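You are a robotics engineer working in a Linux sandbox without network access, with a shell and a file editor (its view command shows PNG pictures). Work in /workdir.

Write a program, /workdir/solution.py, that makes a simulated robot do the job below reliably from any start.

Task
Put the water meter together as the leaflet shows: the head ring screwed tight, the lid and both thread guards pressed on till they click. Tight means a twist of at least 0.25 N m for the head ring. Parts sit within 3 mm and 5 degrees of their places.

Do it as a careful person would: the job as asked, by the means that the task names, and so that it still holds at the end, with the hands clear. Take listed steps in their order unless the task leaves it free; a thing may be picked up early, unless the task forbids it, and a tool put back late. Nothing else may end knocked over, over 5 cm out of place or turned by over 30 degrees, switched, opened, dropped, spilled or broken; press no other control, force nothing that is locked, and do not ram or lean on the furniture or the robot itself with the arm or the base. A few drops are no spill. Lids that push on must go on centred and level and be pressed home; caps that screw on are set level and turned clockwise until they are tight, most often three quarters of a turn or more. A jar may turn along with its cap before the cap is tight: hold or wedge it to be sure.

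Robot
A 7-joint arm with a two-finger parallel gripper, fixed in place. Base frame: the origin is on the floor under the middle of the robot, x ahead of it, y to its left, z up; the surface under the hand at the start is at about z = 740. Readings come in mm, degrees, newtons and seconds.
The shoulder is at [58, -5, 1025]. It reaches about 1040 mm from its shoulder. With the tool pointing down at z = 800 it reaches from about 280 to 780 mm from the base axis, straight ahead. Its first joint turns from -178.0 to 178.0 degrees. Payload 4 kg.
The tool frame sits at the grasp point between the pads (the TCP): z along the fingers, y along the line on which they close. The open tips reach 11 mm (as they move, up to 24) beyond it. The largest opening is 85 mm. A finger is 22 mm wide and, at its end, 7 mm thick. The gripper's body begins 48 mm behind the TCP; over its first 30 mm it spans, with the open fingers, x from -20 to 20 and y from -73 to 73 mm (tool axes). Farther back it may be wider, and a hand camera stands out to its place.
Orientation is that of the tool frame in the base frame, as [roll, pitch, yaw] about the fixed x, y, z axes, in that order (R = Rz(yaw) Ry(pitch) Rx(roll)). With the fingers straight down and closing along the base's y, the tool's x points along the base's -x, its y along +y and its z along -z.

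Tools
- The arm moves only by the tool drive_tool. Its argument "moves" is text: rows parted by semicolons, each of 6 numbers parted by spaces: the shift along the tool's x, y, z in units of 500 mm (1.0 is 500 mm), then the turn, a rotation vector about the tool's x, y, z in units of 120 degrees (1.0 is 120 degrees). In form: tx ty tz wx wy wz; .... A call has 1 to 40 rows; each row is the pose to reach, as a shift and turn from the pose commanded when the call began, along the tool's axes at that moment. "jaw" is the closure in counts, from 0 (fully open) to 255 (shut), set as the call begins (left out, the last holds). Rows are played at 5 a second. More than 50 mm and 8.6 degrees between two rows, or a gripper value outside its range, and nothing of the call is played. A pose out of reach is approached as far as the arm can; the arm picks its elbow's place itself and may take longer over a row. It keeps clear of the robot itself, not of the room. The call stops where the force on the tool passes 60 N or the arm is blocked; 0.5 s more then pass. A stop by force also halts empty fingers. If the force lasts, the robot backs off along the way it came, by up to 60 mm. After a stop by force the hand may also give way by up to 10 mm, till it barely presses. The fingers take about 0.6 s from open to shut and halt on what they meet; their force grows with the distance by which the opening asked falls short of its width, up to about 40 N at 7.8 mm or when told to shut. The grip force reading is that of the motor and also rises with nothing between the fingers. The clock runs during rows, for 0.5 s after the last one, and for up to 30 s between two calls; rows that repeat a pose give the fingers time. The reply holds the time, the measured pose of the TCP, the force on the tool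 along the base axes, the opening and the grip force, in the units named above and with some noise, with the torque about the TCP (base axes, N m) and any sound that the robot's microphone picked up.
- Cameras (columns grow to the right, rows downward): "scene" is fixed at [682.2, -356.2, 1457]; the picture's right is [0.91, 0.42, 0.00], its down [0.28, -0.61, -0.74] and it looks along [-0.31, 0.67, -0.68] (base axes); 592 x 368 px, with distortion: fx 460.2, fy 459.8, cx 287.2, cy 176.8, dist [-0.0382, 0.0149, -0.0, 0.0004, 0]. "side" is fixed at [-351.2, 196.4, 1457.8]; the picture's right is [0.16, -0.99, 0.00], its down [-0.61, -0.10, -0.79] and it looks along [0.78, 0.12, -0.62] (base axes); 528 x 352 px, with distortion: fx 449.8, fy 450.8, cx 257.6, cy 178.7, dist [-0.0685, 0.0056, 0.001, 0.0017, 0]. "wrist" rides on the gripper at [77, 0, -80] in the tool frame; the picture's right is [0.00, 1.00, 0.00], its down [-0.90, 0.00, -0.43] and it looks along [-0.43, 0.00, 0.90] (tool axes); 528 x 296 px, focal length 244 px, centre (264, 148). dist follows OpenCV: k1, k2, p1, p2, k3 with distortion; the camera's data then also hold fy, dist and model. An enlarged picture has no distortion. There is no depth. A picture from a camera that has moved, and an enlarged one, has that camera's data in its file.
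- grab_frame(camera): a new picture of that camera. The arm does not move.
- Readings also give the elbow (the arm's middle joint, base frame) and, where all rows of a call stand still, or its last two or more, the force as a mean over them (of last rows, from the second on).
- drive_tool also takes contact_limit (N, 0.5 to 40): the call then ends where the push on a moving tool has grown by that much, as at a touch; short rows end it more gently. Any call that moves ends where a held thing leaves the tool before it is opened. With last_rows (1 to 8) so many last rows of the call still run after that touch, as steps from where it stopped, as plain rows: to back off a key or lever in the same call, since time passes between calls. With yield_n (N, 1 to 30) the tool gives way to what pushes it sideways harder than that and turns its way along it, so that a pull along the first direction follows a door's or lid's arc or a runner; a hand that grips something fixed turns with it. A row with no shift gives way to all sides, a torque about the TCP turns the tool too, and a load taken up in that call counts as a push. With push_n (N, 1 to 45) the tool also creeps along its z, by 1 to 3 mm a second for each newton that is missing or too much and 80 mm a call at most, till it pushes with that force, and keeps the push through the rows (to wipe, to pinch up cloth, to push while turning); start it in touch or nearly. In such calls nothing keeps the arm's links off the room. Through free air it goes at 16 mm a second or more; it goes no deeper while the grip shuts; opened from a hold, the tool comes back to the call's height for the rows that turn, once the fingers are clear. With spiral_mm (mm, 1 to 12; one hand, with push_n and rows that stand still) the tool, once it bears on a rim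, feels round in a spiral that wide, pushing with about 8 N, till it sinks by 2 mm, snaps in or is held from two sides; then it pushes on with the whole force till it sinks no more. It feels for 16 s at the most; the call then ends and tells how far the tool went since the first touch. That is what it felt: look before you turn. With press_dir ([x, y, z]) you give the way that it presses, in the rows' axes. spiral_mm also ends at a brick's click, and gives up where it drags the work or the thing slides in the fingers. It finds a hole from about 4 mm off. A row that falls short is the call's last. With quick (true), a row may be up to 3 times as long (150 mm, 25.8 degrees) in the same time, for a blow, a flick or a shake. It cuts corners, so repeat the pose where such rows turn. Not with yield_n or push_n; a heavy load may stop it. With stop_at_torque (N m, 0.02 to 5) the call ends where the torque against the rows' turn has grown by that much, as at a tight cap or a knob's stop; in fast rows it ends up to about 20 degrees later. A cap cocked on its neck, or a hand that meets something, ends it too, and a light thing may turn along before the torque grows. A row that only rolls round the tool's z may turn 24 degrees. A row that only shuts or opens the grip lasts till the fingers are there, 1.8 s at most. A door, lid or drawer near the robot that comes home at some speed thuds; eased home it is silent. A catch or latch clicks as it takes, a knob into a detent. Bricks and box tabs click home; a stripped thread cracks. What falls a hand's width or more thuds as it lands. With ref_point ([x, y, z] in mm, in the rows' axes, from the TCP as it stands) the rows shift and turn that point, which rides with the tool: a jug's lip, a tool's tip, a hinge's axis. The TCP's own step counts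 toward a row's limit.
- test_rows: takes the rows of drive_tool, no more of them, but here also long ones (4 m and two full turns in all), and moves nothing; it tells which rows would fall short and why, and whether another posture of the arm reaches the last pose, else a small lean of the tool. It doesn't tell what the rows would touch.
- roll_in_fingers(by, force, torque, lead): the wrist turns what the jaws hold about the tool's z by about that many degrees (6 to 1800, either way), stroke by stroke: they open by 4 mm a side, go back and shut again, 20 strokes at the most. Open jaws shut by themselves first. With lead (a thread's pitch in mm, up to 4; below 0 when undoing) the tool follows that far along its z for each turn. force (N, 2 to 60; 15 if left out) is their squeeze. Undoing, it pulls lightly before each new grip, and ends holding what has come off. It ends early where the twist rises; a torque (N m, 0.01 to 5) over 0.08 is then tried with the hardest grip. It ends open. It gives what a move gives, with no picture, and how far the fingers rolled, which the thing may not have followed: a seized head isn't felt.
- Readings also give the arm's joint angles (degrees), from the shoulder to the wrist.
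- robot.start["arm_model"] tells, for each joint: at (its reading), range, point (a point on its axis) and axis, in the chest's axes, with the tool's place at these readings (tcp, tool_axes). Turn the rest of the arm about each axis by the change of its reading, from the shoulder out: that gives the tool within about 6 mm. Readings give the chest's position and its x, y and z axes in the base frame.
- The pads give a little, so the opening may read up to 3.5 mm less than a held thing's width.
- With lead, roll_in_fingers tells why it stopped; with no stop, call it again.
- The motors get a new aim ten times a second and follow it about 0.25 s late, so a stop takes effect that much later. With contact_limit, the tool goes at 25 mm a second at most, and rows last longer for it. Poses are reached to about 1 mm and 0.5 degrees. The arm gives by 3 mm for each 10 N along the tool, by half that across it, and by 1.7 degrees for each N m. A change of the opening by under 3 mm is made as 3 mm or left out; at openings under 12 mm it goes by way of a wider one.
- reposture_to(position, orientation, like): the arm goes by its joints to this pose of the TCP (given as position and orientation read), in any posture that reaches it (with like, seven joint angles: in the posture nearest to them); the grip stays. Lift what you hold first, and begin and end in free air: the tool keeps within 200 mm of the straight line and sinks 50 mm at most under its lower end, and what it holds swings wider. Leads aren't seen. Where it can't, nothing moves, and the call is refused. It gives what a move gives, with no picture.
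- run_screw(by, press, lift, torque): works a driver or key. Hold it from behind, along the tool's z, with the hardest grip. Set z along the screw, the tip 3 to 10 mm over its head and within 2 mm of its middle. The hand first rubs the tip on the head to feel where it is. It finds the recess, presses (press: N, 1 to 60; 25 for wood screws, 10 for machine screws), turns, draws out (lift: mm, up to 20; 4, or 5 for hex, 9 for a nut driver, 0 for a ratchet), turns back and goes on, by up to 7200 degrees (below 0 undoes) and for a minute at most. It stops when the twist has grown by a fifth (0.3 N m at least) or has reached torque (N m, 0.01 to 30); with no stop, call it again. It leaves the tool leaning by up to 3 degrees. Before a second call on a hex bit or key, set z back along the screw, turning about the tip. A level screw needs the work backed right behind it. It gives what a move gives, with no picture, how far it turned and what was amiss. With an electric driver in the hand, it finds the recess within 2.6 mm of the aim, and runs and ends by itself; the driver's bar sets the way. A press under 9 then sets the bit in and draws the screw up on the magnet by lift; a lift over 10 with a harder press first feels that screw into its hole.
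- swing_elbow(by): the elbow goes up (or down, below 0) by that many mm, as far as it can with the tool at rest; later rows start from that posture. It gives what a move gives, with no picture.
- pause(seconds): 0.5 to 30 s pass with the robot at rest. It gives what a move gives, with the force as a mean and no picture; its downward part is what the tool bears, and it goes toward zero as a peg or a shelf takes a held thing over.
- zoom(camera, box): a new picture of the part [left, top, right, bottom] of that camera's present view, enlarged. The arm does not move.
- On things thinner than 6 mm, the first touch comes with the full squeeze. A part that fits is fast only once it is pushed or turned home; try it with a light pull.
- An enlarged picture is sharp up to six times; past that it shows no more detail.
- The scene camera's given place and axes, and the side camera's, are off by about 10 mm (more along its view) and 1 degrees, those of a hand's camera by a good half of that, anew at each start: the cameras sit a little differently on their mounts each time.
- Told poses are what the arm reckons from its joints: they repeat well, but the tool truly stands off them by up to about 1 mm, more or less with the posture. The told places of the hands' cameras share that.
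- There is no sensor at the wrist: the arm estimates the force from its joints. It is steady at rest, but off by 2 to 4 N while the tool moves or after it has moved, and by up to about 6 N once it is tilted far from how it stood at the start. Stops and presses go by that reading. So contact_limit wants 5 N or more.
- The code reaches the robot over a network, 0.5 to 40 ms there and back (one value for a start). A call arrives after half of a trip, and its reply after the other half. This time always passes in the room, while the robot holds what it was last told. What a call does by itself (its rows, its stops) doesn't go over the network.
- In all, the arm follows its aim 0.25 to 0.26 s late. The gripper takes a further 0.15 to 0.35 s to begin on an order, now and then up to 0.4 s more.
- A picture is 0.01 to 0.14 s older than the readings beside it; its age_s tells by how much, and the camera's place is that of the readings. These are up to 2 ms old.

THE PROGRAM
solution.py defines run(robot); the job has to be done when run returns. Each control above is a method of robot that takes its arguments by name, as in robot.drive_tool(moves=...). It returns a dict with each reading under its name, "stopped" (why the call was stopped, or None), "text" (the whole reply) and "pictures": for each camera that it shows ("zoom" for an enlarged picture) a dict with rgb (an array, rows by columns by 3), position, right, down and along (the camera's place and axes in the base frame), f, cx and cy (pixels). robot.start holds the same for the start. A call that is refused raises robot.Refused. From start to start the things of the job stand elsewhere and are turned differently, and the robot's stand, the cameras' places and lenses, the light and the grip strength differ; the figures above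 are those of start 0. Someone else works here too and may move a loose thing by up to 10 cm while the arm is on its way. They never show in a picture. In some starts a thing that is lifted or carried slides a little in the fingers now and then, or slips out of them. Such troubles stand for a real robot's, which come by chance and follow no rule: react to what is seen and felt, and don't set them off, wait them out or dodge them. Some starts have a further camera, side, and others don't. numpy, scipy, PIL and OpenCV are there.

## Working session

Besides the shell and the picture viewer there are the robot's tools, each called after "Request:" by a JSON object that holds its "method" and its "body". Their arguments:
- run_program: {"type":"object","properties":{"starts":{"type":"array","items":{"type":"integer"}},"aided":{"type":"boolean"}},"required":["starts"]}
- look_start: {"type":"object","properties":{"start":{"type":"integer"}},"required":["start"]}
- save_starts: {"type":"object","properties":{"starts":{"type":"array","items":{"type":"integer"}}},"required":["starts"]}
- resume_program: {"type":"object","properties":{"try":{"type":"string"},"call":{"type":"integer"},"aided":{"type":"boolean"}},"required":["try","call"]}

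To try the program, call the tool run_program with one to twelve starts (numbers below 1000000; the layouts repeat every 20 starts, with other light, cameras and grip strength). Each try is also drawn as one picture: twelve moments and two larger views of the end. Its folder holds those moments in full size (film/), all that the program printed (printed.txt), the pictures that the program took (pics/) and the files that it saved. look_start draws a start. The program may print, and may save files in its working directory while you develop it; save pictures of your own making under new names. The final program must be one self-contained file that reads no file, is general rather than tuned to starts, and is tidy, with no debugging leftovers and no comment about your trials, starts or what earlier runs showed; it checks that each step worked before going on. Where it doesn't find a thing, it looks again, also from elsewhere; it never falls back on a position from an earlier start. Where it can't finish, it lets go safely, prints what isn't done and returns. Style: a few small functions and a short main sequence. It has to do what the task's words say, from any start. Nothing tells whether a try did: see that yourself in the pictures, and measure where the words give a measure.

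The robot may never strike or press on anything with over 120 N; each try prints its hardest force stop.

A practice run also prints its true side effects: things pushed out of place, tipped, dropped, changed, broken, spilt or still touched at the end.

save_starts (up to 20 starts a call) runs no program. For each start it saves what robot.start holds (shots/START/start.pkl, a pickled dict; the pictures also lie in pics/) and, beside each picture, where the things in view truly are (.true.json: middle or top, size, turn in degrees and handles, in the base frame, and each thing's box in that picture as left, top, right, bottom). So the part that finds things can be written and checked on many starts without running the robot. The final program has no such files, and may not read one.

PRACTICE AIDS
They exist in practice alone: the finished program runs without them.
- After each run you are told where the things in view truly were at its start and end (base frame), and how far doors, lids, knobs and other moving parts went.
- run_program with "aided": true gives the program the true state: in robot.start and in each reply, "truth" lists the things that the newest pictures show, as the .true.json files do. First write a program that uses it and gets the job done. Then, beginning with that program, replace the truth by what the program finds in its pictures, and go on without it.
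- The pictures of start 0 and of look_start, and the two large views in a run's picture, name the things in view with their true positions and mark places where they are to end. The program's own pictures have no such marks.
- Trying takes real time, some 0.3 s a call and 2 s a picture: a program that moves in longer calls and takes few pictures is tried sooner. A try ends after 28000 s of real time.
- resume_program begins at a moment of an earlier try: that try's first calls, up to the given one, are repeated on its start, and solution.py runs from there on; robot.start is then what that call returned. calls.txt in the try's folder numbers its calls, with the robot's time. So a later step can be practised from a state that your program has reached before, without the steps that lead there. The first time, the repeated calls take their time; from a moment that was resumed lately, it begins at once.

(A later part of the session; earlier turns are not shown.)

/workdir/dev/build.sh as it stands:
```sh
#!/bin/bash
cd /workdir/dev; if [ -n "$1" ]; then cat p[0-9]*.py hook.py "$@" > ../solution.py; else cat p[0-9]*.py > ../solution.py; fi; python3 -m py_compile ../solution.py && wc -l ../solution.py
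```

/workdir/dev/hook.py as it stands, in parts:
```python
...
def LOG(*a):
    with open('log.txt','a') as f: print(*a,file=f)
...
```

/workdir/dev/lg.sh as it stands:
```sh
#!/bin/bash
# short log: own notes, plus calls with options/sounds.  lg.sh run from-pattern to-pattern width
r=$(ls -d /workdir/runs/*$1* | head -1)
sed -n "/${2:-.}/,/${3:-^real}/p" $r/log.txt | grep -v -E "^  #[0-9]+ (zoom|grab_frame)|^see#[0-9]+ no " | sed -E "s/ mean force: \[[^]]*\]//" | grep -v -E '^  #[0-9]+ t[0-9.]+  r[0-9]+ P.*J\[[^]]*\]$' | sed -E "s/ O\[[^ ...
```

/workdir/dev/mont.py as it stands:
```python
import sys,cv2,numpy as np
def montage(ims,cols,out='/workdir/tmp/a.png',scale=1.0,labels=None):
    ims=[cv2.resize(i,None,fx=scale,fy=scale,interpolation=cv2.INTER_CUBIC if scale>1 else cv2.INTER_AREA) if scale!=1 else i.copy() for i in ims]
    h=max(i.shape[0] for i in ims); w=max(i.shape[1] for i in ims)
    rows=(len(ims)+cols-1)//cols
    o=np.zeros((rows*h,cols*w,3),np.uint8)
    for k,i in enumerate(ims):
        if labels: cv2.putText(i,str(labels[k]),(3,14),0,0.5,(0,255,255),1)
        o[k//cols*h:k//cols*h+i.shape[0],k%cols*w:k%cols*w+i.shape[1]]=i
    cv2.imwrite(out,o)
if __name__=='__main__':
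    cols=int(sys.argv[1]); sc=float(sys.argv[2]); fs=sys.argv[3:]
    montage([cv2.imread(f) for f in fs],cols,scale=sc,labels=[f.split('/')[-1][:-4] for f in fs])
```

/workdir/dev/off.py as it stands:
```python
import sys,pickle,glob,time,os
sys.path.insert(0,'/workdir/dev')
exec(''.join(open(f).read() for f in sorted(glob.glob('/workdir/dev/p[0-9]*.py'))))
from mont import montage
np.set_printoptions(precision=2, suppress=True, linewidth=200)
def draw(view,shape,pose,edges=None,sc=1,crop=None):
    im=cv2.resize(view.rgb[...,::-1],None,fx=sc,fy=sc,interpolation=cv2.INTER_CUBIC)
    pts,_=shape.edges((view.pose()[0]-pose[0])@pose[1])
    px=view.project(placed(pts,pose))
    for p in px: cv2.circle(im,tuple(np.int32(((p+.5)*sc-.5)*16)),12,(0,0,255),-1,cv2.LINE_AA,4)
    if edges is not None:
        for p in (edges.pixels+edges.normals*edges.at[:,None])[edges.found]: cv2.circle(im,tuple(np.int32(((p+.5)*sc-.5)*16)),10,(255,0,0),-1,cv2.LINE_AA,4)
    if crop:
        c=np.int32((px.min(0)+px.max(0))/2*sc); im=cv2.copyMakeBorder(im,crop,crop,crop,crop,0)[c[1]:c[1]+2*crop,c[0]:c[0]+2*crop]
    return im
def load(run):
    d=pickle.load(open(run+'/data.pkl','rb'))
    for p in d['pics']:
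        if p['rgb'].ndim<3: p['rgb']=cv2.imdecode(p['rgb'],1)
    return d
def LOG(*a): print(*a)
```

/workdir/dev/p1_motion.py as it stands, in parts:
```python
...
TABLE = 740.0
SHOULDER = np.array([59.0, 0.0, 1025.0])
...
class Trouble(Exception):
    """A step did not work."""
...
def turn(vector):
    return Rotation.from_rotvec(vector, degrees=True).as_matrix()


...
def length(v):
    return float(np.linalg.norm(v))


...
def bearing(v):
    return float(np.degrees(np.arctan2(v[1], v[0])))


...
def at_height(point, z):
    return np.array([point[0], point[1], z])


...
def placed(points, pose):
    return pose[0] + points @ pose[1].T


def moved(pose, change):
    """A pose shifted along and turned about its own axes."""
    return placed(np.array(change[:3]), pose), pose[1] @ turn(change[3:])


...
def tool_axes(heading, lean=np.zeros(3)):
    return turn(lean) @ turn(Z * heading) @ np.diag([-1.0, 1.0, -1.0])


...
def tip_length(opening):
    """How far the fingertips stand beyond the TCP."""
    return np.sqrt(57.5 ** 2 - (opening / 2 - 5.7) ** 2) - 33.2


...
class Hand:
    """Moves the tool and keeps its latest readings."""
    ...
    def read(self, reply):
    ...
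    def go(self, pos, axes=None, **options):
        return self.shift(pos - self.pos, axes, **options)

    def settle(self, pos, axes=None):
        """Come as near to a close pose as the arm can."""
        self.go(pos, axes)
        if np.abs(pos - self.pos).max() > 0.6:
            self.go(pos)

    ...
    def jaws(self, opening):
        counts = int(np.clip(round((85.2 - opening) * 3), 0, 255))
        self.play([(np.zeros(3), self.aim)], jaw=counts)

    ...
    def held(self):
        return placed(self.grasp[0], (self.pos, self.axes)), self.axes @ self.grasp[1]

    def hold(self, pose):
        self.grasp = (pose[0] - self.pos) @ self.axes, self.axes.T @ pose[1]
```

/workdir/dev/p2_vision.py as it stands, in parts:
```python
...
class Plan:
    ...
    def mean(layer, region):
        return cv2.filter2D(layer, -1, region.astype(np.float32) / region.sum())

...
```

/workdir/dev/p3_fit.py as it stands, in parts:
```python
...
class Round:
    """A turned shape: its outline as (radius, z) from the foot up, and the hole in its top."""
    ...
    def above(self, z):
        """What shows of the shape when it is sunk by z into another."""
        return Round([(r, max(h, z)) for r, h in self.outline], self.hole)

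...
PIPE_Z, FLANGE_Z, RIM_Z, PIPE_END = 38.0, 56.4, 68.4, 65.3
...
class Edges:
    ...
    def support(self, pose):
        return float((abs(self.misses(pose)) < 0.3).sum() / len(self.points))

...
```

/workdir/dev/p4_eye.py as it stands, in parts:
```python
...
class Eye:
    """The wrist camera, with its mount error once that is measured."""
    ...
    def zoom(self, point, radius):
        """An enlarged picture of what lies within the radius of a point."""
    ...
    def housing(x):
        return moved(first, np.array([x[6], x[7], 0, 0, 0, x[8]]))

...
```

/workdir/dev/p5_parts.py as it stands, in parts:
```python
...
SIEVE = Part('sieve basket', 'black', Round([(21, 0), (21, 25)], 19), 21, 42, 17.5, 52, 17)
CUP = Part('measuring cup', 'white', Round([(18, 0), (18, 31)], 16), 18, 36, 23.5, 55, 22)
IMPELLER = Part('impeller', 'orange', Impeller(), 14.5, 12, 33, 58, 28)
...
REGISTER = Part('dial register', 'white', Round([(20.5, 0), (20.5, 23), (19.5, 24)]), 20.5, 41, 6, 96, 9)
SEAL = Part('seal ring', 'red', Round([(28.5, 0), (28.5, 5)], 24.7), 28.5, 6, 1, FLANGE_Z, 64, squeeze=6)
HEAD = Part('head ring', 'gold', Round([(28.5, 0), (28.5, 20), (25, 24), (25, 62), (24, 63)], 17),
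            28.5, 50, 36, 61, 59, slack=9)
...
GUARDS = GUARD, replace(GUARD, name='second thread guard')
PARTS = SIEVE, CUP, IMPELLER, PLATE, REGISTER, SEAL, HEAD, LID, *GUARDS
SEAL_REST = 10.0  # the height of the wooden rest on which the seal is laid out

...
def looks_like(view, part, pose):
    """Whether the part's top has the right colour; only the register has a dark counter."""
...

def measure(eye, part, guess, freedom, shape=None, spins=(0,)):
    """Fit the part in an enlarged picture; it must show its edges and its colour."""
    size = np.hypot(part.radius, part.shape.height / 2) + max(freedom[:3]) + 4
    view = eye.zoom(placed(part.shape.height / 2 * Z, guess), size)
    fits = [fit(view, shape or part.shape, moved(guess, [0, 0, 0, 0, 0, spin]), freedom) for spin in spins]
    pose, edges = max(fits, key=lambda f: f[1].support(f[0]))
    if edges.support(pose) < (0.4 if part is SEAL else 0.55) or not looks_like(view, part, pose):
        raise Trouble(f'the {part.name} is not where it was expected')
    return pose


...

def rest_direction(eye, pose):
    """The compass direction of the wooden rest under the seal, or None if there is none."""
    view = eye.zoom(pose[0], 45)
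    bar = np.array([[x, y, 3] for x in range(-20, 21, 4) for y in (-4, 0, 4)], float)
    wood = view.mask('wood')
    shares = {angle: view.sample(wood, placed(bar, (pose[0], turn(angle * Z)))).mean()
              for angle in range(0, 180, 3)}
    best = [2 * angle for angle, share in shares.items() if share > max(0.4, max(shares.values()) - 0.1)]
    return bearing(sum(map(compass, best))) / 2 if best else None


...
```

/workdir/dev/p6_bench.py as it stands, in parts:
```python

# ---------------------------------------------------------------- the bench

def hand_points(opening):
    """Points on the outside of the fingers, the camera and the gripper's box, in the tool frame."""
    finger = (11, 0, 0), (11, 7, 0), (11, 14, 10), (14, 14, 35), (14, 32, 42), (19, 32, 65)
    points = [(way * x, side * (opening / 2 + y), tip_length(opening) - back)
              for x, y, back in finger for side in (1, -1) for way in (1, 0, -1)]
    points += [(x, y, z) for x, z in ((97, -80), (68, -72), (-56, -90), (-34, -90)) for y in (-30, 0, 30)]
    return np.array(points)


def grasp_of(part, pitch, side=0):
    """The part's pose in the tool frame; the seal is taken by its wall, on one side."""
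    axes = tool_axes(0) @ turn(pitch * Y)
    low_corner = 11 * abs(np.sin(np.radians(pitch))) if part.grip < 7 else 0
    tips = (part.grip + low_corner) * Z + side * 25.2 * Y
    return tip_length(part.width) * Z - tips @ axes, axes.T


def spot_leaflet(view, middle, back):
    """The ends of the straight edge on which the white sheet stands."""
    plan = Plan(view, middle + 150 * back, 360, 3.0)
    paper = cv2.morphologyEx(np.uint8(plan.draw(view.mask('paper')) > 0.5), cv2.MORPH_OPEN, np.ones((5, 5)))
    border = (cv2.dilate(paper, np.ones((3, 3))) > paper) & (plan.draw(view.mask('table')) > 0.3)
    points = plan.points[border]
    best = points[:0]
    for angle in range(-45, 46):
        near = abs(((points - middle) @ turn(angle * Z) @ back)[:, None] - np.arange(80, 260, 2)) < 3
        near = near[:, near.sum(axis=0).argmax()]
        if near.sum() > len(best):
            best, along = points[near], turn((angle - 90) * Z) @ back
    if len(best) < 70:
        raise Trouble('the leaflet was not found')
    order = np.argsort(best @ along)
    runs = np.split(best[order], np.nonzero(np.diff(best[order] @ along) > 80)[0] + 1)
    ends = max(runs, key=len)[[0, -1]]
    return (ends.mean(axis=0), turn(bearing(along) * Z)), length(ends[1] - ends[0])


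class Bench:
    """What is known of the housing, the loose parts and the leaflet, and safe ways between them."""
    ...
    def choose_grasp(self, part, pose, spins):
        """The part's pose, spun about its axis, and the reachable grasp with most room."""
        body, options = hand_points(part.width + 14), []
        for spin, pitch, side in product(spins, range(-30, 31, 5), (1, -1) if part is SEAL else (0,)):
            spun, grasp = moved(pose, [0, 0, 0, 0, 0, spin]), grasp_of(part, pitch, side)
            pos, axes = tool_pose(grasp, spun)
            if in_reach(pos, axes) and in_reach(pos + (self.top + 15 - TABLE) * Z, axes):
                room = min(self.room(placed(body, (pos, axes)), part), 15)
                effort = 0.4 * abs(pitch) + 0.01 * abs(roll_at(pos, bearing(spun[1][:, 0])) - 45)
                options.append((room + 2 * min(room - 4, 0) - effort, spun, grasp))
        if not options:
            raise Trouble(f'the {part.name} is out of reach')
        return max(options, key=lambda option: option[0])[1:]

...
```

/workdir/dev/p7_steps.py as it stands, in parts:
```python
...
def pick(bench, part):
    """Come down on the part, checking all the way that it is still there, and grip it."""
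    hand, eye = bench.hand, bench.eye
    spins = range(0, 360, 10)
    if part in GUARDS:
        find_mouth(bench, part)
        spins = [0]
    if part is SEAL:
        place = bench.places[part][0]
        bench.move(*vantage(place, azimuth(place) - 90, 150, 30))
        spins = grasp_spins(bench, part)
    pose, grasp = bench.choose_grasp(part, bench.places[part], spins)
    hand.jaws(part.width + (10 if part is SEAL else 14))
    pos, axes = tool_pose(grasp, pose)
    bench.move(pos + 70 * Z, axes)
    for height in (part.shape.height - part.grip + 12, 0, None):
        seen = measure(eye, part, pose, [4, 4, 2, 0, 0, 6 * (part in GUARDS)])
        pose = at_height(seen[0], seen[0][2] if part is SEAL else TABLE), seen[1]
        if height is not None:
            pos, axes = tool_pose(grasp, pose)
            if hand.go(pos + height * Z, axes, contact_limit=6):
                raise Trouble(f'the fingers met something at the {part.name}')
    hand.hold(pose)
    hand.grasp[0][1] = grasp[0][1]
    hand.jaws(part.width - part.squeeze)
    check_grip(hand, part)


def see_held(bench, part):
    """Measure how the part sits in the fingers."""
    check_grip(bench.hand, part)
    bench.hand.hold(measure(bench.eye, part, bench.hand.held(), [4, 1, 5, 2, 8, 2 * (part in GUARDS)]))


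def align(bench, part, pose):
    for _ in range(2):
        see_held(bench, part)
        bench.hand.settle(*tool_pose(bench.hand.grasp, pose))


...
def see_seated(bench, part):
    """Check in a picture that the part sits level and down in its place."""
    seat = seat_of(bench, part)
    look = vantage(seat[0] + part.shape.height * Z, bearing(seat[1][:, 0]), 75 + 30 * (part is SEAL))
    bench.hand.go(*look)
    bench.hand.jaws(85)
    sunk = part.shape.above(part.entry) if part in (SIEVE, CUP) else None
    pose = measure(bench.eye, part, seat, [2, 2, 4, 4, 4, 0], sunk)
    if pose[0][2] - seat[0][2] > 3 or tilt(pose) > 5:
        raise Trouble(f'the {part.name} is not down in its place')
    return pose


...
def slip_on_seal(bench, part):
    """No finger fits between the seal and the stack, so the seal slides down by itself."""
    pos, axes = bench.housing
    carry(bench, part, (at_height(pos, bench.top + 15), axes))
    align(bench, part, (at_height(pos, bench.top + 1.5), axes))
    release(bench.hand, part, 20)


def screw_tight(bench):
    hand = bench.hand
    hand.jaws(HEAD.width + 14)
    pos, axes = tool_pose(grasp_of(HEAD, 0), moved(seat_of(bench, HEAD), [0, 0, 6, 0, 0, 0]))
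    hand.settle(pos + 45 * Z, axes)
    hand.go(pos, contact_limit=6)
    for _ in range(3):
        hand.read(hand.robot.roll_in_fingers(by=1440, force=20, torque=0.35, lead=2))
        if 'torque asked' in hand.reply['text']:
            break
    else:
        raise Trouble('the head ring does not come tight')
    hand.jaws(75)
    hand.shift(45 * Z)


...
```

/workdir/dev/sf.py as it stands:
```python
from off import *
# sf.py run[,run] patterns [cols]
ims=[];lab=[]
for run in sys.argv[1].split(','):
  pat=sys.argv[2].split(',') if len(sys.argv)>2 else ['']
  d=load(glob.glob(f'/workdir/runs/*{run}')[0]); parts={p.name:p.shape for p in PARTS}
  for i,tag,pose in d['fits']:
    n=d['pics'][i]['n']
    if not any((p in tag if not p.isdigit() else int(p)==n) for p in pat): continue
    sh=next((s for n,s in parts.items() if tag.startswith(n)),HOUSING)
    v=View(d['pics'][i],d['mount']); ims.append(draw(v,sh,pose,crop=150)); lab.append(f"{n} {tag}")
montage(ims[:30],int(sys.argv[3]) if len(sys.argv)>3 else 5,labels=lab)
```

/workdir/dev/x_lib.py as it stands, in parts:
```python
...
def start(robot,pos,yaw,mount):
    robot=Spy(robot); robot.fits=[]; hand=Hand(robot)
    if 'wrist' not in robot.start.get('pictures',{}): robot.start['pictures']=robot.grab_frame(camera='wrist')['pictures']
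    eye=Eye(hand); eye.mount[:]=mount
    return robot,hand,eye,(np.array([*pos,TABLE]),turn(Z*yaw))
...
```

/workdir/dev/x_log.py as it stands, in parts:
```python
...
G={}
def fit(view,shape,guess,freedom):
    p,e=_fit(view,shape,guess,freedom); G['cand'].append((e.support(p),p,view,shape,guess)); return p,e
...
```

```bash
cd /workdir/dev; python3 - <<'E'
s=open('p5_parts.py').read()
s=s.replace("Round([(28.5, 0), (28.5, 20), (25, 24), (25, 62), (24, 63)], 17)","Round([(28.5, 0), (28.5, 21.5), (25, 26), (25, 61.7), (24.2, 63)], 16.7)")
s=s.replace("28.5, 6, 1, FLANGE_Z, 64, squeeze=6)","28.5, 6, -3, FLANGE_Z, 64, squeeze=6)")
a=s.index('def measure('); b=s.index('def rest_direction')
s=s[:a]+'''def measure(eye, part, guess, freedom, shape=None, spins=(0,), coloured=False):
    """Fit the part in an enlarged picture; it must show its edges."""
    size = np.hypot(part.radius, part.shape.height / 2) + max(freedom[:3]) + 4
    view = eye.zoom(placed(part.shape.height / 2 * Z, guess), size)
    fits = [fit(view, shape or part.shape, moved(guess, [0, 0, 0, 0, 0, spin]), freedom) for spin in spins]
    pose, edges = max(fits, key=lambda f: f[1].support(f[0]))
    if edges.support(pose) < (0.4 if part is SEAL else 0.5) or coloured and not looks_like(view, part, pose):
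        raise Trouble(f'the {part.name} is not where it was expected')
    return pose


def measure_loose(eye, part, place):
    """The pose of a part that stands near this place on the table."""
    if part is SEAL:
        return measure(eye, part, (place + 6 * Z, np.eye(3)), [8, 8, 8, 0, 0, 0], coloured=True)
    spins = np.arange(0, part.shape.period or 1, 26)
    freedom = [9, 9, 0.5, 0, 0, 14] if part.shape.period else [13, 13, 0.5, 0, 0, 0]
    return measure(eye, part, (place, np.eye(3)), freedom, spins=spins, coloured=True)


'''+s[b:]
open('p5_parts.py','w').write(s)

s=open('p6_bench.py').read()
a=s.index('def grasp_of'); b=s.index('def spot_leaflet')
s=s[:a]+'''def grasp_of(part, pitch=0, side=0, foot=0):
    """The part's pose in the tool frame; the seal is taken by its wall, on one side."""
    axes = tool_axes(0) @ turn(pitch * Y)
    lowest = 0.8 + 11 * abs(np.sin(np.radians(pitch))) - foot
    tips = max(part.grip, lowest) * Z + side * 25.2 * Y
    return tip_length(part.width) * Z - tips @ axes, axes.T


'''+s[b:]
s=s.replace("grasp_of(part, pitch, side)","grasp_of(part, pitch, side, pose[0][2] - TABLE)")
s=s.replace("    return (ends.mean(axis=0), turn(bearing(along) * Z)), length(ends[1] - ends[0])","    unseen = max(LEAFLET_WIDTH - length(ends[1] - ends[0]), 0)\n    return (ends.mean(axis=0), turn(bearing(along) * Z)), LEAFLET_WIDTH + unseen")
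s=s.replace("def hand_points","LEAFLET_WIDTH = 420.0\n\n\ndef hand_points")
s=s.replace("# ---------------------------------------------------------------- the bench\n\n\n","# ---------------------------------------------------------------- the bench\n\n")
open('p6_bench.py','w').write(s)

s=open('p7_steps.py').read()
s=s.replace("""    spins = range(0, 360, 10)
    if part in GUARDS:""","""    spins = np.arange(0, 360, part.shape.period or 10)
    if part in GUARDS:""")
s=s.replace("[4, 4, 2, 0, 0, 6 * (part in GUARDS)]","[4, 4, 0.7, 0, 0, 6 * bool(part.shape.period)]")
s=s.replace("""    bench.hand.hold(measure(bench.eye, part, bench.hand.held(), [4, 1, 5, 2, 8, 2 * (part in GUARDS)]))""",
"""    freedom = [4, 2, 4, 8, 8, 0] if part is SEAL else [4, 1, 5, 2, 8, 4 * bool(part.shape.period)]
    bench.hand.hold(measure(bench.eye, part, bench.hand.held(), freedom))""")
s=s.replace("""    sunk = part.shape.above(part.entry) if part in (SIEVE, CUP) else None
    pose = measure(bench.eye, part, seat, [2, 2, 4, 4, 4, 0], sunk)""","""    sunk = part.shape.above(part.entry) if part in (SIEVE, CUP) else KNOB if part is IMPELLER else None
    pose = measure(bench.eye, part, seat, [2, 2, 4, 4, 4, 0], sunk, coloured=True)""")
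s=s.replace("""    align(bench, part, (at_height(pos, bench.top + 1.5), axes))""","""    overhang = tip_length(part.width) - bench.hand.grasp[0][2]
    align(bench, part, (at_height(pos, bench.top + max(overhang, 0) + 1.5), axes))""")
s=s.replace("grasp_of(HEAD, 0)","grasp_of(HEAD)")
open('p7_steps.py','w').write(s)
s=open('p5_parts.py').read()
s=s.replace("SEAL_REST = 10.0","KNOB = Round(IMPELLER.shape.outline[-3:])\nSEAL_REST = 10.0")
open('p5_parts.py','w').write(s)
E
./build.sh x_log.py
```

```text
1120 ../solution.py
```

Request:
{"method": "run_program", "body": {"starts": [0], "aided": true}}

```text
start 0: the program ran to its end; ended at 259 s after 209 calls; force stops 0; side effects: none; picture: runs/022_start0/film.png
truly, at the start (base frame, mm): sieve basket middle [250.0, 366.0, 752.0], turned 73.0 degrees; measuring cup middle [326.0, 639.0, 755.0], turned -177.0 degrees; impeller middle [380.0, 243.0, 763.0], turned 166.0 degrees; bearing plate middle [356.0, 390.0, 747.0], turned 27.0 degrees; dial register middle [145.0, 442.0, 752.0], turned 141.0 degrees; seal ring middle [491.0, 159.0, 752.0], turned -45.0 degrees; head ring middle [405.0, 106.0, 771.0], turned 14.0 degrees; dial lid middle [544.0, 77.0, 746.0], turned 64.0 degrees; thread guard middle [294.0, 429.0, 756.0], turned -127.0 degrees; thread guard middle [357.0, 191.0, 756.0], turned -102.0 degrees; leaflet middle [653.0, 472.0, 873.0], turned -27.0 degrees
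truly, at the end (base frame, mm): sieve basket middle [452.0, 326.0, 804.0], turned 96.0 degrees; measuring cup middle [452.0, 326.0, 810.0], turned -152.0 degrees; impeller middle [452.0, 326.0, 821.0], turned -147.0 degrees; bearing plate middle [452.0, 326.0, 828.0], turned 42.0 degrees; dial register middle [453.0, 325.0, 847.0], turned 156.0 degrees; seal ring middle [450.0, 323.0, 809.0], turned 36.0 degrees; head ring middle [405.0, 106.0, 771.0], turned 14.0 degrees; dial lid middle [544.0, 77.0, 746.0], turned 64.0 degrees; thread guard middle [294.0, 429.0, 756.0], turned -127.0 degrees; thread guard middle [357.0, 191.0, 756.0], turned -102.0 degrees; seal tin middle [56.0, 608.0, 748.0], turned -45.0 degrees; brown mailer right inner wall middle [-20.0, 677.0, 741.0], turned to 0.0 degrees (shut 90.0, open 0.0); brown mailer right wall top middle [-45.0, 702.0, 741.0], turned to 0.0 degrees (shut 90.0, open 0.0)
truly, parts that move: brown mailer right inner wall turns from 90 (shut) to 0 (open) degrees: 0 at the start, 0 to 0 on the way, 0 at the end; brown mailer right wall top turns from 90 (shut) to 0 (open) degrees: 0 at the start, 0 to 0 on the way, 0 at the end; brown mailer right outer wall turns from 90 (shut) to 0 (open) degrees: -0 at the start, -0 to -0 on the way, -0 at the end; brown mailer right back ear turns from 90 (shut) to 0 (open) degrees: 0 at the start, 0 to 0 on the way, 0 at the end; brown mailer right lid wing turns from 90 (shut) to 0 (open) degrees: 0 at the start, 0 to 0 on the way, 0 at the end; brown mailer right front ear turns from 90 (shut) to 0 (open) degrees: -0 at the start, -0 to -0 on the way, -0 at the end
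Stopped, because the seal ring is not where it was expected. Not fitted: seal ring, head ring, dial lid, thread guard, second thread guard
```

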